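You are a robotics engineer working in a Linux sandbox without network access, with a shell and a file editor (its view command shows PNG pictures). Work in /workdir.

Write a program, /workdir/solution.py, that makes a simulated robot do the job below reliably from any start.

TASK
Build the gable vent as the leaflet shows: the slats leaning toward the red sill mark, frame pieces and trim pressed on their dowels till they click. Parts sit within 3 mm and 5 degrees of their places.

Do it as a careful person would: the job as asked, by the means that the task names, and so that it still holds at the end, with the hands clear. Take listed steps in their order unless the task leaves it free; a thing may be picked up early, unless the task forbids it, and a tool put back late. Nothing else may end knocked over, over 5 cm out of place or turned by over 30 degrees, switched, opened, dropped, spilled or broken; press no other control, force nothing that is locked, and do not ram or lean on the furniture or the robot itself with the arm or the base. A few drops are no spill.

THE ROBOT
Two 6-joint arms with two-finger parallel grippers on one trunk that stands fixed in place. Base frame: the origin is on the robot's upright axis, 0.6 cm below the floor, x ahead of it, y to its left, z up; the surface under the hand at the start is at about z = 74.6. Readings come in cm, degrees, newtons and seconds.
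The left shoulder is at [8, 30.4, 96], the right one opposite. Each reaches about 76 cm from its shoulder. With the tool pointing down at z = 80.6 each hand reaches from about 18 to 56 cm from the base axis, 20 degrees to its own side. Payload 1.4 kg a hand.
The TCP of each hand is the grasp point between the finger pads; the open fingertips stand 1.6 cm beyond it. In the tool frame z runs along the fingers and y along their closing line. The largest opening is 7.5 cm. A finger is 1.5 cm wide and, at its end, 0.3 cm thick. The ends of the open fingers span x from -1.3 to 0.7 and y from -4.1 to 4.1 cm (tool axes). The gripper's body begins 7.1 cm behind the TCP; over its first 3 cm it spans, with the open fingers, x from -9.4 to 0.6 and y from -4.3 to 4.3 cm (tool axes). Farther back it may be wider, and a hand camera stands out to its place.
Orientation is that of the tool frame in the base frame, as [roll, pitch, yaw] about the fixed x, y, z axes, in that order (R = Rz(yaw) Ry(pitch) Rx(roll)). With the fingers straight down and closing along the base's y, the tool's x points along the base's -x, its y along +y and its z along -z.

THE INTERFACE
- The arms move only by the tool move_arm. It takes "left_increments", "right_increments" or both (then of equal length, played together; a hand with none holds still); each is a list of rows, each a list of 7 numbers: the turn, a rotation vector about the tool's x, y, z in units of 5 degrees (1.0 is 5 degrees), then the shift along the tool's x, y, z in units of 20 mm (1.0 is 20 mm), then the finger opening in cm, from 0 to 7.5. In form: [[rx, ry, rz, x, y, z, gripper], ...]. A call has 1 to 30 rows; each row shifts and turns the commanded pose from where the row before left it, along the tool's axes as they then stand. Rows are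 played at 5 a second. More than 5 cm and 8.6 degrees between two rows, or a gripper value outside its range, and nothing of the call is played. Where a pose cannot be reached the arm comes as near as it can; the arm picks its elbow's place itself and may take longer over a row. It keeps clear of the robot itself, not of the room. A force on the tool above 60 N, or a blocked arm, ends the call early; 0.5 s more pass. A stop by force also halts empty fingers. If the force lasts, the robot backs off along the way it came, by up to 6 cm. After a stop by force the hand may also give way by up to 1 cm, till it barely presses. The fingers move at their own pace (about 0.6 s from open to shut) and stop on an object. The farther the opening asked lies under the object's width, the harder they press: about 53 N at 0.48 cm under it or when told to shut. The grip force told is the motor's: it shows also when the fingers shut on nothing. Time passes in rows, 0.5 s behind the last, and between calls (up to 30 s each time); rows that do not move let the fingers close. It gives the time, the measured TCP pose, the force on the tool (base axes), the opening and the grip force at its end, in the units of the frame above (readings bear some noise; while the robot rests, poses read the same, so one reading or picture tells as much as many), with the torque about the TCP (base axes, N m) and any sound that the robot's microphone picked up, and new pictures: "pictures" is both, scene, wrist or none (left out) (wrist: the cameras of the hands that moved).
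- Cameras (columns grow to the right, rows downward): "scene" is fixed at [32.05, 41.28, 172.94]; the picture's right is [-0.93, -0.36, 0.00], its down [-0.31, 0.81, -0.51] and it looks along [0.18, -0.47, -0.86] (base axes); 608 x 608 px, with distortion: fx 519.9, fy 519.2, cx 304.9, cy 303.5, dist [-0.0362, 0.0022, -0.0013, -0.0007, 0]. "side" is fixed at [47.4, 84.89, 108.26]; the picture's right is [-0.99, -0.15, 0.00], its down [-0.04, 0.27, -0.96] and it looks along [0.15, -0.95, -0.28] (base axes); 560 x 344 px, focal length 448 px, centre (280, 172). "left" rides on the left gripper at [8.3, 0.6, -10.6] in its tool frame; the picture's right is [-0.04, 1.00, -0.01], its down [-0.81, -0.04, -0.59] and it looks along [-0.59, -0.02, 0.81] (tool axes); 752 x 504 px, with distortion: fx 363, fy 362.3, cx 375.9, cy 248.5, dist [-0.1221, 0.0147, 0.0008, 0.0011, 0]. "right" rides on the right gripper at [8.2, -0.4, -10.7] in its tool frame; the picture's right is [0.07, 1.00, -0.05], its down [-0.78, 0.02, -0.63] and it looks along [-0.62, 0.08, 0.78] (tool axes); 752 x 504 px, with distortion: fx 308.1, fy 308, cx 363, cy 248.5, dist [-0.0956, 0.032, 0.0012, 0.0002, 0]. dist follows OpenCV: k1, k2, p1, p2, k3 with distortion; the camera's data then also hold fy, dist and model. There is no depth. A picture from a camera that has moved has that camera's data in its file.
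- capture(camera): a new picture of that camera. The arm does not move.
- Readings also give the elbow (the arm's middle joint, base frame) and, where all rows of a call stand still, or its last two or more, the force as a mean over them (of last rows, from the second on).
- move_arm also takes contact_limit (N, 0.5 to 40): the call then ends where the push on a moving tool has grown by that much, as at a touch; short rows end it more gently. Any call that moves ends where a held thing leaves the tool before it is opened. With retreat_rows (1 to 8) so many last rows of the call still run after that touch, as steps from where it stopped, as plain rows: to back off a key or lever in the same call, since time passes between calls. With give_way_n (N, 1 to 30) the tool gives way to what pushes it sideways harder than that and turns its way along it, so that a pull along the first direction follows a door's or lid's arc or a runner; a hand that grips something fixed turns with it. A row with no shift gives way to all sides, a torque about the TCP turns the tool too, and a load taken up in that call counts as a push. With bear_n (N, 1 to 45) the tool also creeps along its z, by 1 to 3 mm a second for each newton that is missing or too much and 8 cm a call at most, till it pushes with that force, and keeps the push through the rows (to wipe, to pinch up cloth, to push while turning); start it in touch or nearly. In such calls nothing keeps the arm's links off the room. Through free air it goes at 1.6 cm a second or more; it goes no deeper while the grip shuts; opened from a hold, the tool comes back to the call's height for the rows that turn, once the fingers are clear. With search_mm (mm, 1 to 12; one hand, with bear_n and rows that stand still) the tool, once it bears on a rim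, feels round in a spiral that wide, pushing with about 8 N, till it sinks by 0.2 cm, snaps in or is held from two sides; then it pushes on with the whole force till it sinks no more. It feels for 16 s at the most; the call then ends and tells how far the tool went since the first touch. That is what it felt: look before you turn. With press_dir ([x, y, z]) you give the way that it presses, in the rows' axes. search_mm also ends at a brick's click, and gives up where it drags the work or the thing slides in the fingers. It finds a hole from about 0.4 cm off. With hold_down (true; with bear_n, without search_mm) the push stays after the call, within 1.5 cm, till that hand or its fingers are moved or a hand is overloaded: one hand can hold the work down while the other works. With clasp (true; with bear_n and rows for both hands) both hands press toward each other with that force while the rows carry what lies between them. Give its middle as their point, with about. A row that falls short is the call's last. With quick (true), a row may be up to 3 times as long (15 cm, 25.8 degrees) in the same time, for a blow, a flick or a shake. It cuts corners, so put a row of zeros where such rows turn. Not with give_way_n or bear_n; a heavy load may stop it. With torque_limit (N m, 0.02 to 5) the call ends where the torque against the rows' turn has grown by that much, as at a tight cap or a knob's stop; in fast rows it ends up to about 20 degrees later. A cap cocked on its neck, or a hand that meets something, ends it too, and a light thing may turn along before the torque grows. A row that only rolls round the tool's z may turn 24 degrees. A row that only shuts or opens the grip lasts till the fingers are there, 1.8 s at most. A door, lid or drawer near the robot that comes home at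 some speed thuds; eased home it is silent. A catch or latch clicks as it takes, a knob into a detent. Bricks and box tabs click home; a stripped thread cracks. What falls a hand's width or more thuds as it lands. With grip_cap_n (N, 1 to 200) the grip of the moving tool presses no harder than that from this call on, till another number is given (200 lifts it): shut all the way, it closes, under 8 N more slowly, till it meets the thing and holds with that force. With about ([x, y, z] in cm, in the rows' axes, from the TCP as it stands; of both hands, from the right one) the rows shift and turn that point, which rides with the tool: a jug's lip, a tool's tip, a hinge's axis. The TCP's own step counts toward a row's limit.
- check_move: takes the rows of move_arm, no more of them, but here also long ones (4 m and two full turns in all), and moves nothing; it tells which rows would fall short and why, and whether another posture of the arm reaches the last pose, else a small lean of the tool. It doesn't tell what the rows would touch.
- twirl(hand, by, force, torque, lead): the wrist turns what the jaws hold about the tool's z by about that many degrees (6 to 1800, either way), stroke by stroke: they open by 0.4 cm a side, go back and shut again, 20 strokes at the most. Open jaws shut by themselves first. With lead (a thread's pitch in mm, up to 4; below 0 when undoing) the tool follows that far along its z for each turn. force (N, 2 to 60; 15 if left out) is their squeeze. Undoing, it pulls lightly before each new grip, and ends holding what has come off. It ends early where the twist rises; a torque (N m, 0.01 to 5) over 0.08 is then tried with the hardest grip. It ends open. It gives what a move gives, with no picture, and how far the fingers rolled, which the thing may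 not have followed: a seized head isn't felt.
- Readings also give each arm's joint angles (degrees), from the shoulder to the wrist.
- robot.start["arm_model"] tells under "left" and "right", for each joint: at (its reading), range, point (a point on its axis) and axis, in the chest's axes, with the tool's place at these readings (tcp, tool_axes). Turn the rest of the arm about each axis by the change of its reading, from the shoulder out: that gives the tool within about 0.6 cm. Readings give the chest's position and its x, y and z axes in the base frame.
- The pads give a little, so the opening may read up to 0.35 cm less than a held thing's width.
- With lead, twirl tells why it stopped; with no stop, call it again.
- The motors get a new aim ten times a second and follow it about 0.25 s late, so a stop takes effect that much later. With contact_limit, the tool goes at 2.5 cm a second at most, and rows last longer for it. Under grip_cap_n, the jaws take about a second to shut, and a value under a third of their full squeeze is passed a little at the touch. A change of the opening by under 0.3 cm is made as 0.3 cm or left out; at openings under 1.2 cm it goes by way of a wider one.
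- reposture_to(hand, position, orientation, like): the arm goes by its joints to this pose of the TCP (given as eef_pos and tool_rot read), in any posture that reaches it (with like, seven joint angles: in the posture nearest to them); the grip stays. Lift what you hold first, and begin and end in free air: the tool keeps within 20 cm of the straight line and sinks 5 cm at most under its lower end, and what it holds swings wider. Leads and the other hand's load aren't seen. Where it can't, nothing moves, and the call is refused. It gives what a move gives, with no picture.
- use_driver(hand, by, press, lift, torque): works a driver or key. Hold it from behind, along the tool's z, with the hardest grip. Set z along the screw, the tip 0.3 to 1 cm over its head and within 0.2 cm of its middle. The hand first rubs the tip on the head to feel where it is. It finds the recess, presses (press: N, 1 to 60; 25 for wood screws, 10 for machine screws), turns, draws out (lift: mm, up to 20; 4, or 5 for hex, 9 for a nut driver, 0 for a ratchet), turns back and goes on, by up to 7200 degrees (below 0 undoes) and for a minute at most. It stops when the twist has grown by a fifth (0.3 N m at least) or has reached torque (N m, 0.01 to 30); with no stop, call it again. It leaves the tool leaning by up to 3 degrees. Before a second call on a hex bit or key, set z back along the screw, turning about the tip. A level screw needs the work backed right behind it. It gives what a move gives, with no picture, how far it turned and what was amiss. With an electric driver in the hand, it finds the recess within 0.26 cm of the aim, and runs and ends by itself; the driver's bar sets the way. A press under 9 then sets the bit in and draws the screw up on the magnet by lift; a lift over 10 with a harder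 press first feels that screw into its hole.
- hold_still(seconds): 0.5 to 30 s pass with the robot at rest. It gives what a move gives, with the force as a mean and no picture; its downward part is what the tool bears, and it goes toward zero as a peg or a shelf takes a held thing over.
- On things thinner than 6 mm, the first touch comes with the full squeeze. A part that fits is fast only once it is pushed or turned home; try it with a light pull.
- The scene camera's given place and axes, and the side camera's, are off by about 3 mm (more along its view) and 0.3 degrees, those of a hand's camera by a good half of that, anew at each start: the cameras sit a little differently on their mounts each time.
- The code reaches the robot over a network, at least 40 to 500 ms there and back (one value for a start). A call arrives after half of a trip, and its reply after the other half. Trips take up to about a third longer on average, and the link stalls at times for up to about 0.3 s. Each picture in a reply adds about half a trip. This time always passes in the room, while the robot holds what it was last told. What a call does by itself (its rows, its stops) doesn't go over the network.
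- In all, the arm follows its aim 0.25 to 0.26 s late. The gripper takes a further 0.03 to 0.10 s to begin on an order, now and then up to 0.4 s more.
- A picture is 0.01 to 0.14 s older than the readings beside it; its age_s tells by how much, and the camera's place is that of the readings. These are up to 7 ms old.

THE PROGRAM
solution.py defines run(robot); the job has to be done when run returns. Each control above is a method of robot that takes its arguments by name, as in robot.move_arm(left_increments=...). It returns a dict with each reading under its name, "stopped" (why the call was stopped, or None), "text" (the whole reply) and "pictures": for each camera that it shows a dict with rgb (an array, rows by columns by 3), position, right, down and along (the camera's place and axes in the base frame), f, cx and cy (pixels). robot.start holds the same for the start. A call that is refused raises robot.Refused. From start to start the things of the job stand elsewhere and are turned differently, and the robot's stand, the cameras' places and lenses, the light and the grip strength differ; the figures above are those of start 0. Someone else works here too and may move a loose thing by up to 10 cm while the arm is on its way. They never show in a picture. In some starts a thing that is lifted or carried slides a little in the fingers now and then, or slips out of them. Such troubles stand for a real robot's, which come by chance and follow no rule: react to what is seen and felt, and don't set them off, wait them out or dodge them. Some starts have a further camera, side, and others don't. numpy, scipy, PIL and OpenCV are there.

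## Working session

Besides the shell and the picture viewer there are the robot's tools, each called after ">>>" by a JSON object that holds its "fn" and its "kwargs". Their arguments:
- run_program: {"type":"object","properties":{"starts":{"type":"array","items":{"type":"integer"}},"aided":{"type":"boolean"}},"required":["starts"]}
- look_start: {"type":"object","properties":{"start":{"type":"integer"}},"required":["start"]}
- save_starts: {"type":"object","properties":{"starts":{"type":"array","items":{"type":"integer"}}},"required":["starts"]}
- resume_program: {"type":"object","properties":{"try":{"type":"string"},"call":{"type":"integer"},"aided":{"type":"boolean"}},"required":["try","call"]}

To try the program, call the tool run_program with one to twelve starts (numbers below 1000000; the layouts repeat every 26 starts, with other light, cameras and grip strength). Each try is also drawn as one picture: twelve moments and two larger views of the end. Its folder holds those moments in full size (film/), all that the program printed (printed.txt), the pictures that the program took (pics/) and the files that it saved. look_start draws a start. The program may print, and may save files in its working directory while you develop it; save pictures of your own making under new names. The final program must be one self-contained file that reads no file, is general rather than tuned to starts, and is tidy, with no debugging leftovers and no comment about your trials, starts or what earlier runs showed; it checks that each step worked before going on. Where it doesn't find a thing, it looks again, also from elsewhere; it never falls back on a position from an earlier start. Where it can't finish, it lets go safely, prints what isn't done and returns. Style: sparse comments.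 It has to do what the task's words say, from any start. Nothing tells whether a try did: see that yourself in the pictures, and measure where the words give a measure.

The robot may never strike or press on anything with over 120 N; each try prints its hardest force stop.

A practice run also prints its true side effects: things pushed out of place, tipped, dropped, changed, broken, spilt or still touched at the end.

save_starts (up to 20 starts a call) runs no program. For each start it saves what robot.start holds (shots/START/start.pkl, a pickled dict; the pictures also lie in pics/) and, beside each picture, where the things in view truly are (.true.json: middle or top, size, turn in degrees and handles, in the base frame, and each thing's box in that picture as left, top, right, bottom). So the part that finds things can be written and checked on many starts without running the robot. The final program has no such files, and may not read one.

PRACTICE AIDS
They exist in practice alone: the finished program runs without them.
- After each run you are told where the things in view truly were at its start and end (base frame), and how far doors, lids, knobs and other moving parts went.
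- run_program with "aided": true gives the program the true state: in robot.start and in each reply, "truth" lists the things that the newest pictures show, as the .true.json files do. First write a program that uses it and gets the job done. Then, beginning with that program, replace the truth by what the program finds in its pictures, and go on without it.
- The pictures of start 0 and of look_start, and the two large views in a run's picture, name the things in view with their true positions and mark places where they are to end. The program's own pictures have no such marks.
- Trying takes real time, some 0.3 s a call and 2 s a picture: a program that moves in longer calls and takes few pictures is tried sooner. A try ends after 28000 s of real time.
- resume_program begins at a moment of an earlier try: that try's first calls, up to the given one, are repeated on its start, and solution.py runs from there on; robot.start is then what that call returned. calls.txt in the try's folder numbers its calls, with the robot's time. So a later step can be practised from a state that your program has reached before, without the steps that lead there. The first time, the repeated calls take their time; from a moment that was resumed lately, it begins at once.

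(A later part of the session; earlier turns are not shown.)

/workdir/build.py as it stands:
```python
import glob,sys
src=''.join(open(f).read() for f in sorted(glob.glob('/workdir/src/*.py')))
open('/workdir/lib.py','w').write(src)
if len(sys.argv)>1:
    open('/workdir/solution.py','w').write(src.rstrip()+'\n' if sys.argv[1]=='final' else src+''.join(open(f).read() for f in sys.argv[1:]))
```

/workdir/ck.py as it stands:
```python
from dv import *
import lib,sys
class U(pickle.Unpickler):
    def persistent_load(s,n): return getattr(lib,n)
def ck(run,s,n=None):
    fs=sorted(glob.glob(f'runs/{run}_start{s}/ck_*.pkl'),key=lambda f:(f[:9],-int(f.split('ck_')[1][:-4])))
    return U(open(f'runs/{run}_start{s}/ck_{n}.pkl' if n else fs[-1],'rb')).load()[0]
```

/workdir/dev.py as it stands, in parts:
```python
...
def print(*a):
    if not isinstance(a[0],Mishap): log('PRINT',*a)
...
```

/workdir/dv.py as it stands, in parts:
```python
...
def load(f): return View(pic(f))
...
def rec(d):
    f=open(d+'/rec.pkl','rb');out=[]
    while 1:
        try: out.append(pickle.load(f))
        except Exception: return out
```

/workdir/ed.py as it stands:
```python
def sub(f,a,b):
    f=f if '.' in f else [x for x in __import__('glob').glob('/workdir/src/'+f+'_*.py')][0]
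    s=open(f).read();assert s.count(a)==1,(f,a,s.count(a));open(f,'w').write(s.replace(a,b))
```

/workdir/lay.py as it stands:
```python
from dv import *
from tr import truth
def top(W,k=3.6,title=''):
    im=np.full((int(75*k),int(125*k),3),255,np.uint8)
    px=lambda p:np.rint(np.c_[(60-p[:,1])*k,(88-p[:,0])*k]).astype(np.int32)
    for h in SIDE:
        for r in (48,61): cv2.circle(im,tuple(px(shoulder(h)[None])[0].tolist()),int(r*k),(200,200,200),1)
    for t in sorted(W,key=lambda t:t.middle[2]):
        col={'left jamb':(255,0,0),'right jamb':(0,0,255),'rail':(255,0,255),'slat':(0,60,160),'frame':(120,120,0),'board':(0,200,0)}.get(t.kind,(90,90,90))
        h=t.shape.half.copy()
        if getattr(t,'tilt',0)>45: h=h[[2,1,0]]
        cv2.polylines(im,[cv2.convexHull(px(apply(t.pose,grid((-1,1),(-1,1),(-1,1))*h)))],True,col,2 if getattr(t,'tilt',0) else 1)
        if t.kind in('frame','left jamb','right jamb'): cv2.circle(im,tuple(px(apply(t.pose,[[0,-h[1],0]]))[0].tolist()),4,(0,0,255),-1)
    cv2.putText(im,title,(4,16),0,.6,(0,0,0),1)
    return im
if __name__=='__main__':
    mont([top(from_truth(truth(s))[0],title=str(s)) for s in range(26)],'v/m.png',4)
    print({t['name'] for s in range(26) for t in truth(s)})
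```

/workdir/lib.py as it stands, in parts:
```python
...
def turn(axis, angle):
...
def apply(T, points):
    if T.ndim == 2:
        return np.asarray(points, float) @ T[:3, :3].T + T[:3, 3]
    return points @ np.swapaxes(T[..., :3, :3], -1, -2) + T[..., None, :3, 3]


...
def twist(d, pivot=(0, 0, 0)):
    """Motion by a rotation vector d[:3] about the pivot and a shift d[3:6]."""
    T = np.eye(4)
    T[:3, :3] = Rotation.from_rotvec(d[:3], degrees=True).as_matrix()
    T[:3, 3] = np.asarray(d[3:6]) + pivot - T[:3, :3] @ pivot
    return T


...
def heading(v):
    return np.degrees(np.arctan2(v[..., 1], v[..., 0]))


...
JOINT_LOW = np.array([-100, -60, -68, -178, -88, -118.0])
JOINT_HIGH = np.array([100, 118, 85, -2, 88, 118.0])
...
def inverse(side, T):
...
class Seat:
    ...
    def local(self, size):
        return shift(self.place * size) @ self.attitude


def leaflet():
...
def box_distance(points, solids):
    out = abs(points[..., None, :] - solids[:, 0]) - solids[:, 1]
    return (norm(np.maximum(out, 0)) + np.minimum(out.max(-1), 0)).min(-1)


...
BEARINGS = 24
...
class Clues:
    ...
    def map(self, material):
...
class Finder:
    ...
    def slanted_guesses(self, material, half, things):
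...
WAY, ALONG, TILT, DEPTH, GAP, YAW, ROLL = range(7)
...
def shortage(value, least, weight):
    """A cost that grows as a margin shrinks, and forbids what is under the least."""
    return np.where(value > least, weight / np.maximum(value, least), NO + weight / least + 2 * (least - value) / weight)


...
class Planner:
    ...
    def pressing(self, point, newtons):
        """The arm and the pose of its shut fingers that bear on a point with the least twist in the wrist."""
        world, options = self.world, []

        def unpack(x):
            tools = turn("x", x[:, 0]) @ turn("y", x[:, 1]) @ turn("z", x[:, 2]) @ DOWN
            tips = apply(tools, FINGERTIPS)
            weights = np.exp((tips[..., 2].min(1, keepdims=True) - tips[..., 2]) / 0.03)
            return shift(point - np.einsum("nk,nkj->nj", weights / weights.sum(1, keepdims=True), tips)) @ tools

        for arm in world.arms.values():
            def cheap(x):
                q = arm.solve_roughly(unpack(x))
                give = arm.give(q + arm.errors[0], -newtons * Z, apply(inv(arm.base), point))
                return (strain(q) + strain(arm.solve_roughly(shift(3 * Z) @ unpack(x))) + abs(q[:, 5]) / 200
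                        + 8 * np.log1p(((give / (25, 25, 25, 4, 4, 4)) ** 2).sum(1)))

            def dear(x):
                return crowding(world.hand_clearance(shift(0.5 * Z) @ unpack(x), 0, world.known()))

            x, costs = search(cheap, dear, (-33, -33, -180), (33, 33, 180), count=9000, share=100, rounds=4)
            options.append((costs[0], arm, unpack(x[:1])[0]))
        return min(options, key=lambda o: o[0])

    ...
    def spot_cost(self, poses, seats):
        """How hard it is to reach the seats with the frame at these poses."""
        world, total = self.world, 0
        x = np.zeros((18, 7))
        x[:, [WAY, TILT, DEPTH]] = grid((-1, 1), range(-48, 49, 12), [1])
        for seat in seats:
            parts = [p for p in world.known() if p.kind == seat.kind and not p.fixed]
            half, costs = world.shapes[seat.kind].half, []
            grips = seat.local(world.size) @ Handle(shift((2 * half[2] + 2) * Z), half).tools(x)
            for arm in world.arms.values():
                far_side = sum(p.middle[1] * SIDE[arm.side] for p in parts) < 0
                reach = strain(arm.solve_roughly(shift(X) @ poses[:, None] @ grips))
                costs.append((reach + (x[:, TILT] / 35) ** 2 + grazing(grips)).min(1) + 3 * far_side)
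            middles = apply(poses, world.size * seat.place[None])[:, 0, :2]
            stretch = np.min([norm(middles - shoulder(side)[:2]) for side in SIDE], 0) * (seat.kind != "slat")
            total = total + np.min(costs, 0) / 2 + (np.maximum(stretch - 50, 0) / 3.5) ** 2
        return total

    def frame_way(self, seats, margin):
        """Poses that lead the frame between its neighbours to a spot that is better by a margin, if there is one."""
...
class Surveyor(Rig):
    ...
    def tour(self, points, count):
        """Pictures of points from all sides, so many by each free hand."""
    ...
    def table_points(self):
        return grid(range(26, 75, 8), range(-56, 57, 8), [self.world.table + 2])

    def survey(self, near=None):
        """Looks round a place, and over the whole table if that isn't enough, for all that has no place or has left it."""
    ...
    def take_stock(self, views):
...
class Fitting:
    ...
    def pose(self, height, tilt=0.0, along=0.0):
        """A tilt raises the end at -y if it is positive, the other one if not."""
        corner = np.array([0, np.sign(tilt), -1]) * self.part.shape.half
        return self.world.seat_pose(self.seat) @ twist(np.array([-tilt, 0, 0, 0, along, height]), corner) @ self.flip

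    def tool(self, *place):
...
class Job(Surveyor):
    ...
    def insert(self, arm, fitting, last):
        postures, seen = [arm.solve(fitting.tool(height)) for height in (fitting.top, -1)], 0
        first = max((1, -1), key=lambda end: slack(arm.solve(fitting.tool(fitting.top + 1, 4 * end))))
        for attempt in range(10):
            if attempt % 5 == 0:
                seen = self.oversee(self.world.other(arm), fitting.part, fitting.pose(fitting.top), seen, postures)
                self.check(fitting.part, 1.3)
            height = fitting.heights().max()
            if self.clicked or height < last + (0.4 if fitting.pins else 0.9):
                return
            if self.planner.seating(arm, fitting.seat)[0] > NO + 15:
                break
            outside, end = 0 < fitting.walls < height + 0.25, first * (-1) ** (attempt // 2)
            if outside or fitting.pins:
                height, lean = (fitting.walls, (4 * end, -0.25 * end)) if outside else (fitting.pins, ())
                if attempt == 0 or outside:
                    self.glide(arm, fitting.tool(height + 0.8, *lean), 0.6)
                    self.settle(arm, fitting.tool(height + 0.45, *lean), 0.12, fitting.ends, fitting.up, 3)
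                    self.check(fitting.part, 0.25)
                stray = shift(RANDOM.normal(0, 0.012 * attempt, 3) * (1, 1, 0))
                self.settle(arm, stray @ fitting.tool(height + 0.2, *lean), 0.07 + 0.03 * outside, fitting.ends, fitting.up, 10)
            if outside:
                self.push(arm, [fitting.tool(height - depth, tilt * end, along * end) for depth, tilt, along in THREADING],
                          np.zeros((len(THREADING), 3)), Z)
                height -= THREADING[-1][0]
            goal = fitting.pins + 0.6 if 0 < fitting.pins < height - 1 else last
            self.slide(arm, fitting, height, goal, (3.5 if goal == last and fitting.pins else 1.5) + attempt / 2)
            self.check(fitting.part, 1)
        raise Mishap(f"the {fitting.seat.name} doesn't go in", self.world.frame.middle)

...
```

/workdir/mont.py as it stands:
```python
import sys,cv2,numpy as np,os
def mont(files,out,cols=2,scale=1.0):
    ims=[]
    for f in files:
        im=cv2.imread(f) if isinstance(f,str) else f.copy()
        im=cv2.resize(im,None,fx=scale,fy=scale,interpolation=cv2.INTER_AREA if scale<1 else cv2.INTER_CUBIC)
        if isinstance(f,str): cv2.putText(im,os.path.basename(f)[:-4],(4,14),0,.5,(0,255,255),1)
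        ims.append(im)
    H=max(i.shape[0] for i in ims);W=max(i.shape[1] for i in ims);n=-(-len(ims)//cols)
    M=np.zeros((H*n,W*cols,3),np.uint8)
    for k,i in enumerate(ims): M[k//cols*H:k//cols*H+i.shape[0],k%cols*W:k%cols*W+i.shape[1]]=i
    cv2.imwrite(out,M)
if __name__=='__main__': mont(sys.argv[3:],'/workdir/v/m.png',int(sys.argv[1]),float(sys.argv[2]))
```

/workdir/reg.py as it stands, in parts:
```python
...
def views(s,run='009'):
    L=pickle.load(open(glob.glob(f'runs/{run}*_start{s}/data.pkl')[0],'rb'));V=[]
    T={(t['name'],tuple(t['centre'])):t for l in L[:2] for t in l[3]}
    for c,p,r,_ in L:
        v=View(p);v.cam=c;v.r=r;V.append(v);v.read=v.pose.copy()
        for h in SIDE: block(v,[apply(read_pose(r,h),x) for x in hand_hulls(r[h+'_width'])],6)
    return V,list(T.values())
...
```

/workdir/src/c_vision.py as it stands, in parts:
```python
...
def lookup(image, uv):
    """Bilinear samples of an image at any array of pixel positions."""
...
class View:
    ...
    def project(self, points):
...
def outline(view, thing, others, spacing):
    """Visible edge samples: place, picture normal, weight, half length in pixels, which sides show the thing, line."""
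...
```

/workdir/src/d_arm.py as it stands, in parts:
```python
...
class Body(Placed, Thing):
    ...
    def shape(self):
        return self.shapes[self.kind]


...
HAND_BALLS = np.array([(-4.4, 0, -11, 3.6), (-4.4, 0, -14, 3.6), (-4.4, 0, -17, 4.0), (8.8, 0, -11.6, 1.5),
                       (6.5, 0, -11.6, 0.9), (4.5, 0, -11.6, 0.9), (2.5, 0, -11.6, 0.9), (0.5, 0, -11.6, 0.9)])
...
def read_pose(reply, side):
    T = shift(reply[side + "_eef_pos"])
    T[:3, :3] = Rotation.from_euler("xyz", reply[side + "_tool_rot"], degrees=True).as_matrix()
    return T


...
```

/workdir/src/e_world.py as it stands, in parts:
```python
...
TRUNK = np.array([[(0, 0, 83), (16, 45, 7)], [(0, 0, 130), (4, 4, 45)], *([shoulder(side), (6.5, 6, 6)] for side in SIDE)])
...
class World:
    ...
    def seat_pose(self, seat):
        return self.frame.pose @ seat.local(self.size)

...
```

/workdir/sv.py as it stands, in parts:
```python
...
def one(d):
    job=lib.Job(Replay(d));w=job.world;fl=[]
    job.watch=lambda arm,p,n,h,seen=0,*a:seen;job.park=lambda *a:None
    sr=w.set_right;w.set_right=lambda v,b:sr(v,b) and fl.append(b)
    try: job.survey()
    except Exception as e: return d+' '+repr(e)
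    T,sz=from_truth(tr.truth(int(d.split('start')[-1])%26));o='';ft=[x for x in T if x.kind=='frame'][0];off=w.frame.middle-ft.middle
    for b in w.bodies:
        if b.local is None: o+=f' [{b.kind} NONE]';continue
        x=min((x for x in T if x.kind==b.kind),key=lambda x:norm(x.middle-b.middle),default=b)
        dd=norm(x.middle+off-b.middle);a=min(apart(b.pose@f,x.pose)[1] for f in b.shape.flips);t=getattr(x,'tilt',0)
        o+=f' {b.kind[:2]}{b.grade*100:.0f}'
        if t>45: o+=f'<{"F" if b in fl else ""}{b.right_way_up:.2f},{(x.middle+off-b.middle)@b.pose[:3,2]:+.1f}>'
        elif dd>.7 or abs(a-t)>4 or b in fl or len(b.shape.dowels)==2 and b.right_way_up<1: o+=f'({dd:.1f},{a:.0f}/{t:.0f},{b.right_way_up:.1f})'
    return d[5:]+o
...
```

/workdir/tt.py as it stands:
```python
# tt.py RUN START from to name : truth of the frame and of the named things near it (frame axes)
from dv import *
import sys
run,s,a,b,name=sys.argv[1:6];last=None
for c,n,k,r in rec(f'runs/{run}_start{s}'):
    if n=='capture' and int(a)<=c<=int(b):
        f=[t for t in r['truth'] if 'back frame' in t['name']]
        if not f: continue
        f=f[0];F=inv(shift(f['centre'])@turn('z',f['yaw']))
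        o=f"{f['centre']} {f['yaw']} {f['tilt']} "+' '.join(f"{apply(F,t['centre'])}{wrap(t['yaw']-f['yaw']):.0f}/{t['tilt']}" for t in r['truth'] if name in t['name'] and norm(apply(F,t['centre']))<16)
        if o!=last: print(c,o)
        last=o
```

```bash
cd /workdir && cat > /tmp/e.py <<'E'
from ed import sub
sub('f','''        self.view, self.material, self.layers = view, None, None
''','''        self.view, self.material, self.layers, self.unexplained = view, None, None, np.ones_like(view.blocked)
''')
sub('f','''    def support(self, material, uv, inward):
        cells = np.clip(uv, 0, self.view.size - 1).astype(int) // 2
        bearing = np.rint(heading(inward) * BEARINGS / 360).astype(int) % BEARINGS
        return self.map(material)[bearing, cells[..., 1], cells[..., 0]] / 255

    def rays(self, material, things):
        """Rays to both ends of the edges that no known thing explains; seen from above, the material is on their right."""
        view, ends = self.view, np.vstack([self.ends, self.ends[:, ::-1]])
        explained = np.zeros_like(view.blocked)
        for thing in things:
            for uv in view.project(outline(view, thing, [t for t in things if t is not thing], 2)[0]):
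                cv2.circle(explained, np.rint(uv).astype(int).tolist(), 3, 1, -1)
        run''','''    def explain(self, things):
        self.unexplained[:] = 1
        for thing in things:
            for uv in self.view.project(outline(self.view, thing, [t for t in things if t is not thing], 2)[0]):
                cv2.circle(self.unexplained, np.rint(uv).astype(int).tolist(), 3, 0, -1)

    def support(self, material, uv, inward):
        u, v = np.moveaxis(np.clip(uv, 0, self.view.size - 1).astype(int), -1, 0)
        bearing = np.rint(heading(inward) * BEARINGS / 360).astype(int) % BEARINGS
        return self.map(material)[bearing, v // 2, u // 2] * self.unexplained[v, u] / 255

    def rays(self, material):
        """Rays to both ends of the edges that no known thing explains; seen from above, the material is on their right."""
        view, ends = self.view, np.vstack([self.ends, self.ends[:, ::-1]])
        run''')
sub('f','(lookup(explained, spots).mean(1) < 0.6)','(lookup(self.unexplained, spots).mean(1) > 0.4)')
sub('f','''attitudes, things):
        poses = []
        for clues in self.clues:
            rays = clues.rays(material, things)''','''attitudes):
        poses = []
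        for clues in self.clues:
            rays = clues.rays(material)''')
sub('f','def slanted_guesses(self, material, half, things):','def slanted_guesses(self, material, half):')
sub('f','clues.rays(material, things)[:, None]','clues.rays(material)[:, None]')
sub('f','''        if kind == "frame":
            material, half''','''        for clues in self.clues:
            clues.explain(things)
        if kind == "frame":
            material, half''')
sub('f','turn("z", (0, 90)), things)','turn("z", (0, 90)))')
sub('f','turn("y", (0, 90)), things)','turn("y", (0, 90)))')
sub('f','self.slanted_guesses(material, half, things)','self.slanted_guesses(material, half)')
sub('f','(85, 75)','(81, 75)')
sub('i','range(-56, 57, 8)','range(-64, 65, 8)')
sub('i','''        if near is None or any(body.local is None for body in (world.frame, *world.parts)):
            self.take_stock(views + self.tour(self.table_points(), 4))
''','''        for again in (False, True):
            if near is None and not again or any(body.local is None for body in (world.frame, *world.parts)):
                self.take_stock(views[:3] + self.tour(self.table_points(), 4))
''')
E
python3 - < /tmp/e.py && python3 build.py && time python3 sv.py runs/027_start{3,24,12,16} 
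```

```text
runs/027_start3 AssertionError(('left', 'runs/027_start3/pics/058_right.png'))
027_start24 fr72 bo49 bo51 le67 ri69 ra74<1.50,+0.5> ra81 sl81 sl80 sl79 sl79 sl77 lo81 lo80 sh77 sh51(0.3,3/7,1.0)
027_start12 fr78 bo45 bo45 le71 ri65 ra73<F1.77,+0.6> ra75<F2.05,+0.5> sl79 sl76 sl69 sl64 sl60 lo78 lo83 sh81 sh80
runs/027_start16 AssertionError(('left', 'runs/027_start16/pics/058_right.png'))
real	3m18.261s
user	5m22.444s
sys	0m1.058s
```

```bash
cd /workdir && awk '$1>=165 && $1<=191' runs/027_start24/log.txt | cut -c1-170; python3 - <<'E'
from dv import *
for c,n,k,r in rec('runs/027_start24'):
    if 183<=c<=204: print(c,n[:4],len(k.get('right_increments',[])),np.array(r['right_eef_pos']),inverse('right',read_pose(r,'right')),r['right_joint angles'],r['right_width'])
st=pickle.load(open('shots/24/start.pkl','rb'))
print([j['range'] for j in st['arm_model']['right']['joints']] if 'joints' in st['arm_model']['right'] else st['arm_model']['right'])
E
```

```text
165   see r lo86/130 bo77/128 fr66/146 RI79/244 [-0.04  0.42  0.02 -0.02  0.01 -0.02]
168   settle 0.05/0.12 in 2
169   !! heard : snap
174  see l RI0/0 
174  see r bo79/152 lo88/129 le82/101 fr68/94 RI76/188 [ 0.01  0.12 -0.08 -0.03  0.01 -0.02]
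174 truth ([52.1, -10.4, 78.3], -23.0, 0) ([44.7, -7.3, 75.4], -23.0, 0)
174 CHECKPOINT head rail
174 fill >head rail
174  fetch >head rail
174   close_on rail@[ 60 -37  78] G(r c5.7 [-0.3 -0.1 19.1  2.   0.8  0.  -5.2])
178    see r sl71/131 sl73/111 RA84/105 
178    see s bo60/146 fr56/80 RA71/26 [ 0.4  -0.04  0.04  0.01  0.02  0.06]
181    settle 0.08/0.13 in 2
183    settle 0.13/0.15 in 1
185  get_ready R >head rail
188   see r sl74/114 sl77/112 ra82/108 fr77/45 RA83/73 
188   see s bo60/146 fr56/80 RA75/18 [ 0.1   1.59 -0.05 -0.07  0.25  0.03]
188   seating 2.1 rel 0.0
188  mount R >head rail
190   !! right hand out of reach, approached as far as the arm can : row 4 (row 4: joint 3 at its end (1 is at the shoulder); short by 1.9 cm and 7.0 degrees)
190   MISHAP the right arm was stopped: row 4 (row 4: joint 3 at its end (1 is at the shoulder); short by 1.9 cm and 7.0 degrees)
190 survey 
191  !! right hand out of reach, approached as far as the arm can : row 3 (row 3: joint 3 at its end (1 is at the shoulder); short by 1.0 cm and 3.0 degrees)
191  MISHAP the right arm was stopped: row 3 (row 3: joint 3 at its end (1 is at the shoulder); short by 1.0 cm and 3.0 degrees)
191 set_down R
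183 move 2 [ 59.01 -37.4   79.38] [-18.29  70.59 -48.3  -25.87  19.25 -82.94] [-18.3, 70.7, 0.0, 41.6, 64.2, 70.8, 82.9] 3.8
184 move 2 [ 59.08 -37.41  79.53] [-18.24  70.96 -49.43 -25.03  19.14 -82.94] [-18.2, 70.9, 0.0, 40.6, 64.9, 70.9, 82.9] 1.82
185 move 8 [ 59.31 -37.41  86.78] [-18.05  72.9  -70.    -6.88  18.7  -83.04] [-18.1, 72.7, 0.0, 20.5, 82.9, 71.3, 83.0] 1.82
186 hold 0 [ 59.31 -37.39  86.75] [-18.02  72.66 -69.45  -7.2   18.7  -83.06] [-18.0, 72.7, 0.0, 20.5, 82.8, 71.3, 83.0] 1.82Traceback (most recent call last):
  File "<stdin>", line 3, in <module>
KeyError: 'right_eef_pos'
```

```bash
cd /workdir && python3 - <<'E'
from dv import *
for c,n,k,r in rec('runs/027_start24'):
    if 189<=c<=204 and n!='capture': print(c,n[:4],len(k.get('right_increments',[])),np.array(r['right_eef_pos']),inverse('right',read_pose(r,'right')),r['right_width'])
st=pickle.load(open('shots/24/start.pkl','rb'))
print(str(st['arm_model']['right'])[:900])
E
grep -h "posture" runs/02[67]*/log.txt | cut -c1-250 | head; grep -l "posture" runs/02[67]*/log.txt
```

```text
189 move 30 [ 61.5  -14.34 102.96] [ 23.69  52.88 -63.94 -27.23 -18.44  40.28] 1.82
190 move 21 [ 59.93 -10.35 100.11] [ 28.6   56.7  -65.71 -22.82 -18.21  53.59] 1.82
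191 move 12 [ 60.12 -13.35  96.  ] [ 26.33  60.42 -64.7  -18.48 -18.28  67.83] 1.82
192 move 30 [ 57.95 -12.79  99.22] [ 28.19  56.28 -64.29 -14.12 -19.59  66.2 ] 1.82
193 move 30 [ 57.57 -13.39  98.17] [ 27.09  56.75 -64.09 -14.13 -18.13  57.44] 1.8
194 move 30 [ 58.07 -17.13  96.87] [ 22.09  58.69 -66.52 -12.6  -15.82  47.57] 1.8
195 move 12 [ 58.28 -17.27  96.55] [ 22.01  59.21 -66.64 -12.59 -15.85  50.11] 1.8
196 move 30 [ 58.37 -17.82  96.47] [ 21.21  59.35 -66.96 -12.57 -15.44  48.2 ] 1.8
197 move 30 [ 56.27 -16.64  95.22] [ 21.88  62.83 -72.95  -6.97 -14.76  29.5 ] 1.8
198 move 30 [ 60.57 -15.7   88.06] [  4.84  68.62 -63.27 -14.69  19.4  -97.06] 1.8
199 move 1 [ 60.57 -15.7   88.06] [  4.84  68.62 -63.27 -14.69  19.4  -97.06] 1.8
200 move 15 [ 60.25 -16.14  84.98] [  4.77  71.43 -62.72 -15.    18.12 -98.78] 1.8
201 move 2 [ 60.25 -16.14  84.98] [  4.77  71.43 -62.72 -15.    18.12 -98.78] 3.29
202 move 11 [ 61.34 -16.96  90.09] [  3.81  66.38 -63.46 -14.61  18.26 -99.29] 3.29
203 move 21 [ 61.31 -17.24  90.12] [  3.53  67.87 -66.62 -12.73  18.16 -97.5 ] 3.29
204 move 21 [ 61.48 -17.79  91.23] [  3.05  65.54 -64.43 -14.23  17.78 -95.86] 3.29
{'at': [1.13, -4.84, 0.0, 98.42, 85.95, 89.41, 1.14], 'range': [[-148.0, 173.0], [-88.0, 118.0], [0.0, 0.0], [2.0, 175.0], [-88.0, 88.0], [2.0, 178.0], [-118.0, 118.0]], 'point': [[6.0, -30.0, -4.09], [8.0, -29.96, 0.0], [8.0, -29.96, 0.0], [5.77, -30.0, 26.31], [30.6, -29.51, 30.76], [34.61, -29.44, 23.4], [30.69, -29.48, 19.83]], 'axis': [[0.0, 0.0, 1.0], [-0.0197, 0.9998, 0.0], [0.0, 0.0, 0.0], [-0.0197, 0.9998, 0.0], [-0.0197, 0.9998, 0.0], [-0.9998, -0.0197, -0.0082], [0.008, 0.0105, -0.9999]], 'slides': [False, False, False, False, False, False, False], 'tcp': [26.39, -29.34, 6.7], 'tool_axes': [[-1.0, 0.0002, -0.008], [0.0001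, 0.9999, 0.0105], [0.008, 0.0105, -0.9999]]}
194    !! right hand out of reach, approached as far as the arm can : row 1 (row 1: the arm can't take that pose from this posture; short by 0.0 cm and 3.0 degrees)
194    MISHAP the right arm was stopped: row 1 (row 1: the arm can't take that pose from this posture; short by 0.0 cm and 3.0 degrees)
 63  !! right hand out of reach, approached as far as the arm can : row 1 (row 1: the arm can't take that pose from this posture; short by 0.0 cm and 3.0 degrees)
 63  MISHAP the right arm was stopped: row 1 (row 1: the arm can't take that pose from this posture; short by 0.0 cm and 3.0 degrees)
183    !! right hand out of reach, approached as far as the arm can : row 2 (row 2: the arm can't take that pose from this posture; short by 0.7 cm and 3.0 degrees)
183    MISHAP the right arm was stopped: row 2 (row 2: the arm can't take that pose from this posture; short by 0.7 cm and 3.0 degrees)
runs/026_start3/log.txt
runs/027_start15/log.txt
```

```bash
cd /workdir && python3 - <<'E'
from dv import *
for d,cs in (('027_start15',(182,183,184)),('026_start3',(61,62,63,193,194))):
  for c,n,k,r in rec('runs/'+d):
    if c in cs and n=='move_arm':
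        s='left' if 'left_increments' in k else 'right'
        print(c,len(k[s+'_increments']),np.array(r[s+'_eef_pos']),inverse(s,read_pose(r,s)),r[s+'_joint angles'])
E
awk '$1>=176 && $1<=183' runs/027_start15/log.txt | cut -c1-150
```

```text
183 20 [ 55.05 -10.29  91.02] [ 21.56  68.09 -76.33  -8.95   3.39   8.92] [21.6, 67.9, 0.0, 14.1, 80.8, 86.6, -8.9]
184 22 [ 31.42 -39.28 113.7 ] [-18.61 -36.75  21.64 -45.47  -2.57  -0.83] [-18.6, -36.8, 0.0, 111.7, 44.4, 92.6, 0.9]
61 4 [ 43.68 -19.95  86.7 ] [  3.41  21.55  19.81 -62.51  33.16  20.75] [3.4, 21.5, 0.0, 109.9, 27.5, 56.8, -20.8]
62 2 [ 43.71 -19.99  86.59] [  3.35  21.42  20.36 -63.36  33.11  20.53] [3.4, 21.4, 0.0, 110.4, 26.6, 56.9, -20.5]
63 2 [ 43.77 -19.96  86.84] [  3.36  21.04  20.37 -63.38  33.18  20.54] [3.4, 21.0, 0.0, 110.4, 26.6, 56.9, -20.5]
193 2 [50.98 -3.22 89.52] [ -37.17   37.39   32.09 -145.87  -12.19  -78.84] [37.2, 37.4, 0.0, 122.1, -55.9, 77.9, -78.8]
194 2 [48.07 -7.67 90.57] [  28.16   21.87   52.05 -143.19  -15.2   -99.07] [28.2, 21.9, 0.0, 142.1, -53.2, 105.2, 99.0]
176   settle 0.07/0.12 in 2
177   !! heard : snap
182  see l RI0/0 
182  see r bo80/135 lo88/105 fr69/100 RI83/206 [-0.05  0.27  0.13  0.06  0.    0.04]
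182 truth ([54.1, -8.7, 78.9], 3.0, 0) ([45.7, -9.1, 75.8], 3.0, 0)
182 CHECKPOINT head rail
182 fill >head rail
182  fetch >head rail
182   close_on rail@[ 61 -34  78] G(r c5.3 [ -0.7   0.1 -16.7   2.5   1.1   0.1  -5.1])
183    !! right hand out of reach, approached as far as the arm can : row 2 (row 2: the arm can't take that pose from this posture; short by 0.7 cm an
183    MISHAP the right arm was stopped: row 2 (row 2: the arm can't take that pose from this posture; short by 0.7 cm and 3.0 degrees)
183 survey 
```

```bash
cd /workdir && cat > /tmp/e.py <<'E'
from ed import sub
sub('a','''JOINT_LOW = np.array([-100, -60, -68, -178, -88, -118.0])''','''JOINT_LOW = np.array([-100, -60, -64, -178, -88, -118.0])''')
sub('a','''    """Degrees left to the nearest joint limit; below zero the pose is out of reach."""
    return np.minimum(q - JOINT_LOW, JOINT_HIGH - q).min(-1)''','''    """Degrees left to the nearest joint limit, of which those of a straightening elbow count for little."""
    return np.minimum((q - JOINT_LOW) * (1, 1, 0.35, 1, 1, 1), JOINT_HIGH - q).min(-1)''')
sub('h','''        aims = [arm.aim, *aims]
''','''        aims = [arm.aim, *(np.clip(aim, JOINT_LOW, JOINT_HIGH) for aim in aims)]
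''')
E
python3 - < /tmp/e.py; awk '$1>=405 && $1<=470' runs/027_start3/log.txt | cut -c1-170 | grep -v "see s" | head -60;  python3 tt.py 027 3 420 536 slat | awk '{print $1,$2,$3,$4,$5,$6,$(NF-2),$(NF-1),$NF}' | head -20
```

```text
405   see l le77/106 fr56/74 bo55/110 SL64/58 
405   see r fr68/70 SL78/37 [ 0.17  0.09  0.29 -0.01  0.01 -0.06]
405   offs [0.03 0.08 0.13] [-0.05  0.08  0.2 ]
410  see l le76/137 ri85/131 fr61/109 bo58/124 SL79/75 
410  see r ri83/121 ra82/114 le69/109 fr60/105 SL80/66 [-0.12  0.21  0.02 -0.01  0.    0.03]
410  felt [-0.02 -0.01  0.04] [-0.02 -0.01  0.02]
410  felt [-0.02 -0.01  0.04] [-0.02 -0.01  0.02]
413  see l le76/137 ri85/131 fr60/110 bo59/124 SL81/75 
413  see r ri83/121 ra82/114 le70/108 fr61/107 SL79/66 [-0.09  0.76  0.02 -0.03  0.    0.02]
413 truth ([42.2, -14.1, 77.3], -88.0, 35) ([42.2, -14.2, 75.1], -88.0, 0)
413 CHECKPOINT slat 2
413 fill >slat 2
413  fetch >slat 2
413   close_on slat@[ 43 -37  77] G(r c3.0 [ 0.9  0.  -0.5  1.7  1.1  0.   0. ])
419    see r bo73/231 SL76/79 
420    settle 0.11/0.13 in 0
421    settle 0.10/0.15 in 0
423  get_ready R >slat 2
426   see r bo69/214 sl44/107 SL69/52 
426   seating 1.1 rel 0.0
426  mount R >slat 2
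432   see l ri82/131 le83/109 fr59/66 bo73/150 SL71/99 
432   see r ra75/143 le73/108 fr68/99 SL87/48 [ 1.35  0.78 -0.08 -0.01  0.   -0.17]
432   offs [0.35 0.2  7.65] [0.39 0.2  7.89]
435   settle 0.07/0.12 in 2
438   see l ri80/130 le79/112 fr55/66 bo72/148 SL73/97 
438   see r ra78/138 ri83/116 fr70/95 SL80/48 [ 0.08  0.13 -0.07 -0.   -0.    0.02]
440   settle 0.09/0.1 in 2
442   felt [ 0.07 -0.03  0.22] [ 0.09 -0.03  0.26]
446   see l ri81/154 fr47/55 bo73/148 SL72/61 
446   see r ri83/111 fr38/54 SL78/41 [ 0.27 -0.11  0.14 -0.01 -0.01  0.04]
446   offs [ 0.05 -0.03  0.41] [-0.01 -0.03  0.46]
451  see l ri80/157 le82/131 fr58/100 bo72/148 SL80/76 
451  see r ra77/138 fr65/121 ri81/112 le68/101 SL80/63 [-0.01  0.12  0.04  0.   -0.    0.02]
451  felt [ 0.   -0.    0.03] [-0.01 -0.    0.02]
451  felt [ 0.   -0.    0.03] [-0.01 -0.    0.02]
454  see l ri80/157 le82/131 fr58/102 bo73/148 SL81/76 
454  see r ra77/138 fr65/119 ri81/112 SL81/63 [-0.02  0.41  0.06 -0.01  0.    0.02]
454 truth ([38.2, -14.3, 77.3], -88.0, 36) ([42.2, -14.2, 75.1], -88.0, 0)
454 CHECKPOINT slat 1
454 fill >slat 1
454  fetch >slat 1
454   close_on slat@[ 47 -37  77] G(r c6.2 [-0.9  0.1 10.1  1.2  1.3  0.   0. ])
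459    see r bo71/169 fr76/49 SL90/83 
461    settle 0.01/0.13 in 1
462    settle 0.14/0.15 in 0
464  get_ready R >slat 1
467   see r bo72/175 fr75/53 SL78/47 
467   seating 4.1 rel 3.0
467  mount R >slat 1
425 [42.2, -14.2, 75.1] -88.0 0 [-0.1 0. 2.2]0/35
431 [42.2, -14.2, 75.1] -88.0 0 -8.1 8.9 ]0/35
437 [42.2, -14.2, 75.1] -88.0 0 -7.7 7.5 ]-3/36
445 [42.2, -14.2, 75.1] -88.0 0 -4.2 2.6 ]0/36
450 [42.2, -14.2, 75.1] -88.0 0 -4. 2.2 ]0/36
471 [42.2, -14.2, 75.1] -88.0 0 -12.31 8.8 ]-180/35
476 [42.2, -14.2, 75.1] -88.0 0 -11.7 7.5 ]177/36
483 [43.9, -14.2, 75.1] -89.0 0 -11.1 6.3 ]-180/39
488 [45.3, -14.0, 75.1] -89.0 0 -11. 6.4 ]-180/38
493 [46.7, -13.9, 75.1] -90.0 0 0.1 -11. 6.4]-180/38
498 [48.1, -13.7, 75.1] -91.0 0 -11. 6.4 ]-179/38
503 [49.6, -13.6, 75.1] -91.0 0 -11. 6.3 ]-180/37
512 [50.6, -13.5, 75.1] -92.0 0 -10.9 6.4 ]-180/37
517 [52.0, -13.4, 75.1] -93.0 0 -11.01 6.4 ]-179/38
522 [53.0, -13.4, 75.1] -93.0 0 -11.01 6.4 ]-180/37
527 [53.9, -13.4, 75.1] -94.0 0 -10.82 6.3 ]-180/37
532 [55.1, -13.3, 75.1] -95.0 0 -10.92 6.3 ]-179/38
```

```bash
cd /workdir && awk '$1>=468 && $1<=500' runs/027_start3/log.txt | cut -c1-170; python3 - <<'E'
from dv import *
for c,n,k,r in rec('runs/027_start3'):
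    if 476<=c<=497 and n=='move_arm' and 'right_increments' in k: print(c,len(k.get('right_increments',[])),np.array(r['right_eef_pos']),inverse('right',read_pose(r,'right')),r['right_contact_force'],r['right_width'])
E
./ov 027 3 2 1 477l 477r 489l 489r
```

```text
472   see l ri81/140 fr62/116 le75/123 bo65/158 SL68/92 
472   see r ri85/135 fr65/148 SL83/48 [-0.53 -0.18  0.12 -0.02 -0.04 -0.07]
472   offs [-0.13 -0.01  7.96] [-0.12 -0.01  7.81]
474   settle 0.08/0.12 in 1
477   see l ri80/140 fr53/116 le74/107 bo67/158 SL64/97 
477   see r fr67/166 ri80/138 SL83/48 [ 0.02 -0.17 -0.06  0.    0.    0.01]
478   settle 0.10/0.1 in 1
480   felt [-1.38 -0.06  3.79] [-1.45 -0.07  3.93]
484   see l ri82/140 le80/127 fr49/86 bo67/157 SL69/96 
484   see r ri82/147 fr63/134 ra59/103 SL85/48 [-0.28  0.02 -0.06 -0.01 -0.01  0.01]
484   offs [ 0.1  -0.03  5.09] [ 0.09 -0.03  5.05]
485   felt [-1.4  -0.32  3.99] [-1.33 -0.32  4.03]
489   see l ri81/140 fr55/81 bo69/157 SL69/98 
489   see r ri82/148 fr65/133 ra65/101 SL83/48 [-0.04  0.2  -0.05 -0.01  0.    0.  ]
489   offs [0.08 0.03 5.19] [0.04 0.03 5.13]
490   felt [-1.39 -0.23  4.06] [-1.35 -0.23  4.13]
494   see l ri81/137 fr49/79 bo67/157 SL70/97 
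494   see r ri82/148 fr64/137 ra66/101 SL84/48 [-0.24  0.09  0.02 -0.   -0.01 -0.  ]
494   offs [0.07 0.08 5.2 ] [0.01 0.08 5.13]
495   felt [-1.38 -0.2   3.97] [-1.37 -0.2   4.08]
499   see l ri81/137 fr43/67 bo68/157 SL65/97 
499   see r ri81/149 fr65/138 ra64/101 SL84/48 [-0.39  0.54 -0.11 -0.03 -0.01  0.01]
499   offs [0.01 0.05 5.17] [-0.05  0.05  5.07]
500   felt [-1.5  -0.22  4.01] [-1.46 -0.22  4.04]
478 2 [ 29.19 -14.33  84.94] [ 59.01  14.    42.29 -62.68 -36.99  30.88] [-0.9, -0.8, 1.3] 0.64
479 9 [ 30.02 -14.33  84.09] [ 56.97  12.46  46.13 -70.79 -34.81  35.61] [0.6, 4.8, -0.8] 0.64
480 8 [ 31.44 -14.24  83.6 ] [ 55.89  15.02  46.4  -76.15 -37.22  38.17] [-5.3, -0.4, 8.1] 0.64
481 3 [ 31.14 -14.21  83.73] [ 56.13  14.2   46.6  -75.44 -36.68  37.34] [3.2, 2.8, -1.7] 0.64
485 8 [ 33.  -13.9  83.7] [ 53.38  16.73  43.22 -75.74 -36.08  39.74] [-7.9, -1.7, 9.5] 0.64
486 3 [ 32.66 -13.95  83.87] [ 53.65  15.88  43.49 -74.78 -35.58  39.62] [2.9, 2.8, -1.8] 0.64
490 8 [ 34.42 -13.65  83.77] [ 51.53  18.67  40.3  -75.39 -35.79  41.34] [-7.2, -2.6, 8.6] 0.64
491 3 [ 33.98 -13.75  83.87] [ 51.87  17.83  40.8  -74.55 -35.34  41.02] [3.5, 3.3, -2.3] 0.64
495 8 [ 35.79 -13.43  83.7 ] [ 49.98  20.98  37.36 -75.16 -35.93  42.4 ] [-5.5, -2.3, 8.5] 0.64
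496 3 [ 35.47 -13.47  83.82] [ 50.18  20.23  37.72 -74.51 -35.45  42.12] [3.2, 3.4, -1.1] 0.64
```

View /workdir/v/m.png

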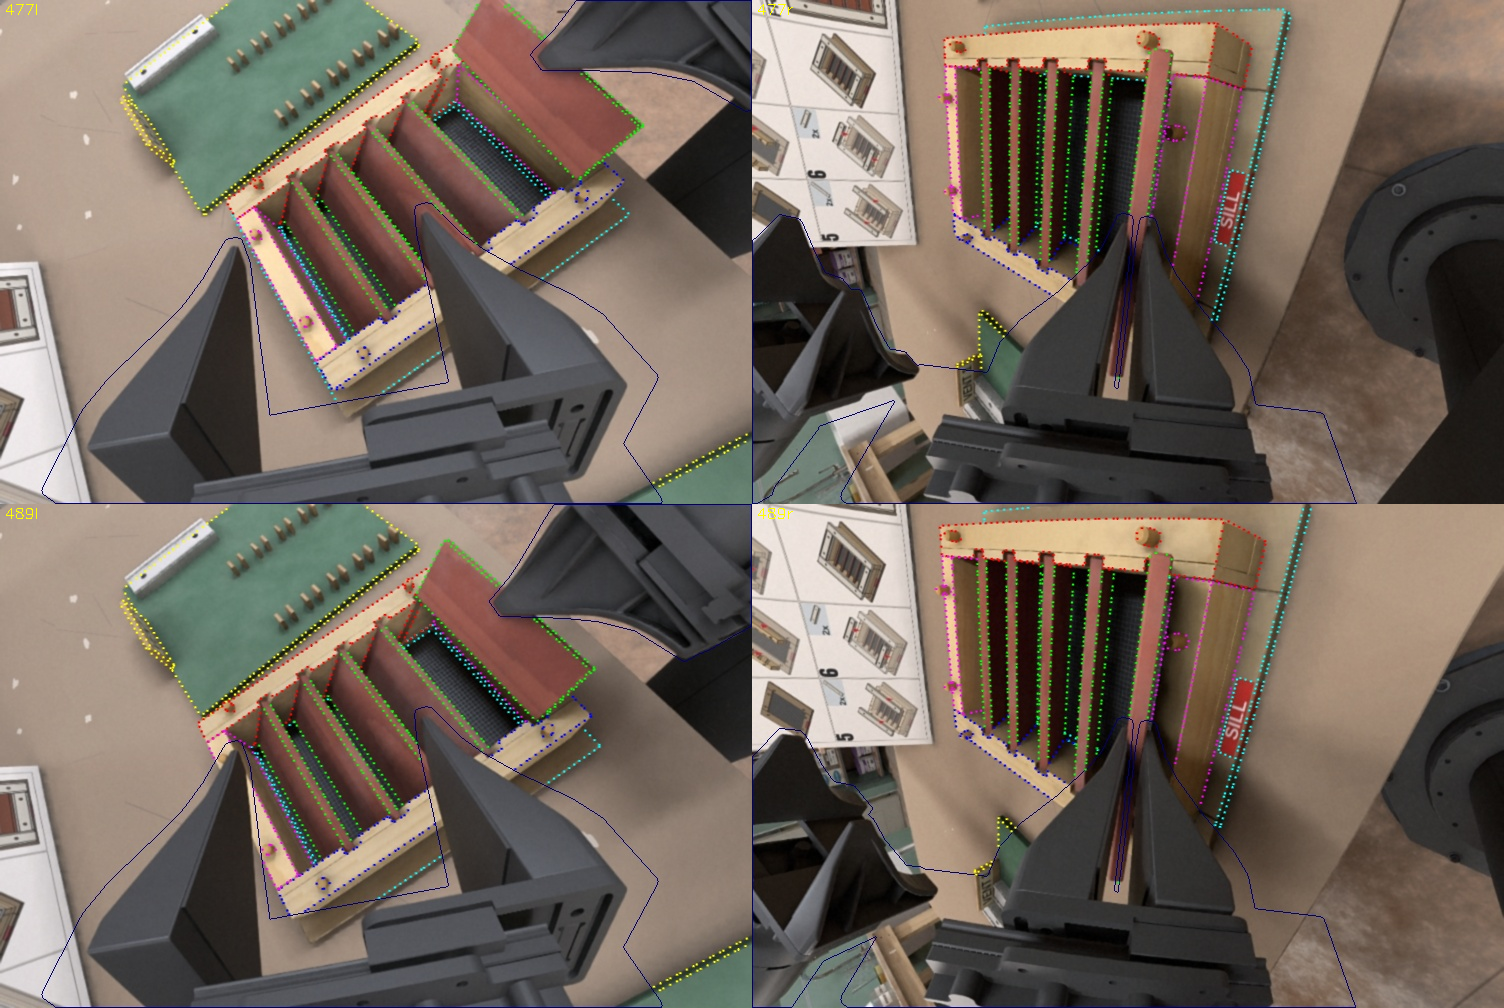

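```bash
cd /workdir && cat fm.py; python3 - <<'E'
from dv import *
for s in leaflet(): print(s.name,s.local(1)[:3,0],s.local(1)[:3,2])
E
grep -h -A14 "mount . >slat" runs/02[67]*/log.txt | grep -E "offs" | awk '{gsub(/[\[\]]/," ");if($5<7)print $3,$4,$5,$8}' | awk '{printf "%s ", $3}'
```

```text
from ck import *
import lay
def sim(a):
    run,s=a;f=min(glob.glob(f'runs/{run}_start{s}/ck_*.pkl'),key=lambda f:int(f.split('ck_')[1][:-4]));job=U(open(f,'rb')).load()[0];w=job.world;w.correct((0,0));P=job.planner=lib.Planner(w);o=f'{s}:';ims=[];ghost=[]
    for k in range(6):
        t=time.process_time();way=P.frame_way(job.seats);t1=time.process_time()
        o+=f' ({w.frame.middle[0]:.0f},{w.frame.middle[1]:.0f},{heading(w.frame.pose[:2,0]):.0f})c{P.spot_cost(w.frame.pose[None],job.seats)[0]:.0f}'
        if not len(way): break
        g,part=P.frame_grasp(way)
        if not g: o+=' NOGRASP';break
        o+=f' [{g.arm.side[0]} c{g.cost:.0f} {len(part)}/{len(way)} room{P.side_room(part).min():.1f} {t1-t:.0f}+{time.process_time()-t1:.0f}s]'
        ghost+=[w.frame.at(p) for p in part[::3]];w.frame.local=part[-1]
    return o,lay.top(w.known()+ghost,title=str(s))
if __name__=='__main__':
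    import multiprocessing as mp
    R=mp.Pool(2).map(sim,[(sys.argv[1],s) for s in sys.argv[2:]]);print('\n'.join(r[0] for r in R));mont([r[1] for r in R],'v/m.png',4)
left jamb [1. 0. 0.] [0. 0. 1.]
right jamb [1. 0. 0.] [0. 0. 1.]
head rail [0. 1. 0.] [0. 0. 1.]
sill rail [0. 1. 0.] [0. 0. 1.]
slat 5 [0.   0.82 0.57] [ 0.   -0.57  0.82]
slat 4 [0.   0.82 0.57] [ 0.   -0.57  0.82]
slat 3 [0.   0.82 0.57] [ 0.   -0.57  0.82]
slat 2 [0.   0.82 0.57] [ 0.   -0.57  0.82]
slat 1 [0.   0.82 0.57] [ 0.   -0.57  0.82]
left trim [1. 0. 0.] [0. 0. 1.]
right trim [1. 0. 0.] [0. 0. 1.]
head trim [0. 1. 0.] [0. 0. 1.]
sill trim [0. 1. 0.] [0. 0. 1.]
0.59 0.16 0.34 0.29 3.21 0.32 0.44 0.28 -0.13 3.26 0.99 0.4 0.26 0.22 3.22 1.66 2.79 0.19 -0.11 2.98 0.03 0.26 0.22 -0.11 5.28 -0.02 -0.05 -0.02 2.95 0.13 -0.07 0.02 -0.03 3.18 0.26 0.11 0.13 0.02 3.19 0.05 0.1 0.16 0.22 3.38 0.47 0.51 0.33 0.02 0.23 0.1 0.22 0.27 3.32 0.29 0.21 0.13 0.41 5.09 4.94 0.14 0.08 0.36 0.14 3.11 
```

```bash
cd /workdir && cat > /tmp/e.py <<'E'
from ed import sub
sub('j','''        """A tilt raises the end at -y if it is positive, the other one if not."""
        corner = np.array([0, np.sign(tilt), -1]) * self.part.shape.half
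        return self.world.seat_pose(self.seat) @ twist(np.array([-tilt, 0, 0, 0, along, height]), corner) @ self.flip
''','''        """A tilt raises the end at -y if it is positive, the other one if not. A slat ducks under its slots' upper lips."""
        corner = np.array([0, np.sign(tilt), -1]) * self.part.shape.half
        across = 0 if self.pins else np.interp(self.walls - height, (0.3, 0.55, 0.9, 1.8), (-0.04, -0.15, -0.15, 0))
        return self.world.seat_pose(self.seat) @ twist(np.array([-tilt, 0, 0, across, along, height]), corner) @ self.flip
''')
sub('j','''            outside, end = 0 < fitting.walls < height + 0.25, first * (-1) ** (attempt // 2)
''','''            outside, end = 0 < fitting.walls < height + (0.25 if fitting.pins else 1.2), first * (-1) ** (attempt // 2)
''')
sub('g','''            for arm in world.arms.values():
                far_side''','''            balls = apply(poses[:, None] @ grips, HAND_BALLS[2:4, :3])
            cramped = shortage((box_distance(balls, TRUNK[:1]) - HAND_BALLS[2:4, 3]).min(2) - 2.5, 0.3, 2)
            for arm in world.arms.values():
                far_side''')
sub('g','costs.append((reach + (x[:, TILT] / 35) ** 2','costs.append((reach + cramped + (x[:, TILT] / 35) ** 2')
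sub('fm.py','P.frame_way(job.seats)','P.frame_way(job.seats,.5)')
sub('sv.py','    try: job.survey()\n    except Exception as e: return d+\' \'+repr(e)','''    ts=job.take_stock
    def once(v): ts(v);raise StopIteration
    job.take_stock=once
    try: job.survey()
    except StopIteration: pass
    except Exception as e: return d+' '+repr(e)''')
E
python3 - < /tmp/e.py; python3 build.py; time python3 fm.py 027 3 4 12 16 21 24 15 6; python3 sv.py runs/027_start{3,16}
```

```text
3: (52,-12,-169)c80 [r c5 15/15 room0.5 1+3s] (40,-14,-79)c12
4: (65,-4,174)c252 [r c18 28/37 room-1.0 1+3s] (36,-3,-66)c11
12: (57,1,-81)c136 [r c5 10/10 room1.6 1+3s] (39,-0,-81)c11
16: (51,-12,-110)c31 [r c5 8/8 room2.9 1+3s] (37,-9,-88)c9
21: (57,0,-90)c143 [l c6 8/8 room1.3 1+3s] (43,1,-67)c15
24: (65,-14,-112)c241 [r c9 16/16 room1.1 1+3s] (45,-8,-22)c13
15: (61,-9,179)c172 [r c24 12/25 room0.6 1+3s] (57,-8,96)c292 [r c6 14/14 room0.7 1+2s] (43,-8,-1)c13
6: (54,1,95)c260 [l c6 20/20 room-1.6 1+3s] (38,0,5)c11
027_start3 fr77 bo64 bo46 le82<1.29,+0.5> ri83<1.50,+0.4> ra85 ra85 sl83 sl81 sl80 sl82 sl81 lo86 lo86 sh74 [short trim NONE]
027_start16 fr71 bo53 bo51 le65 ri65 ra79 ra65<1.50,+0.6> sl83 sl78 sl77 sl78 sl74 lo74 lo89 sh78 [short trim NONE]
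real	0m21.681s
user	0m38.312s
sys	0m1.538s
```

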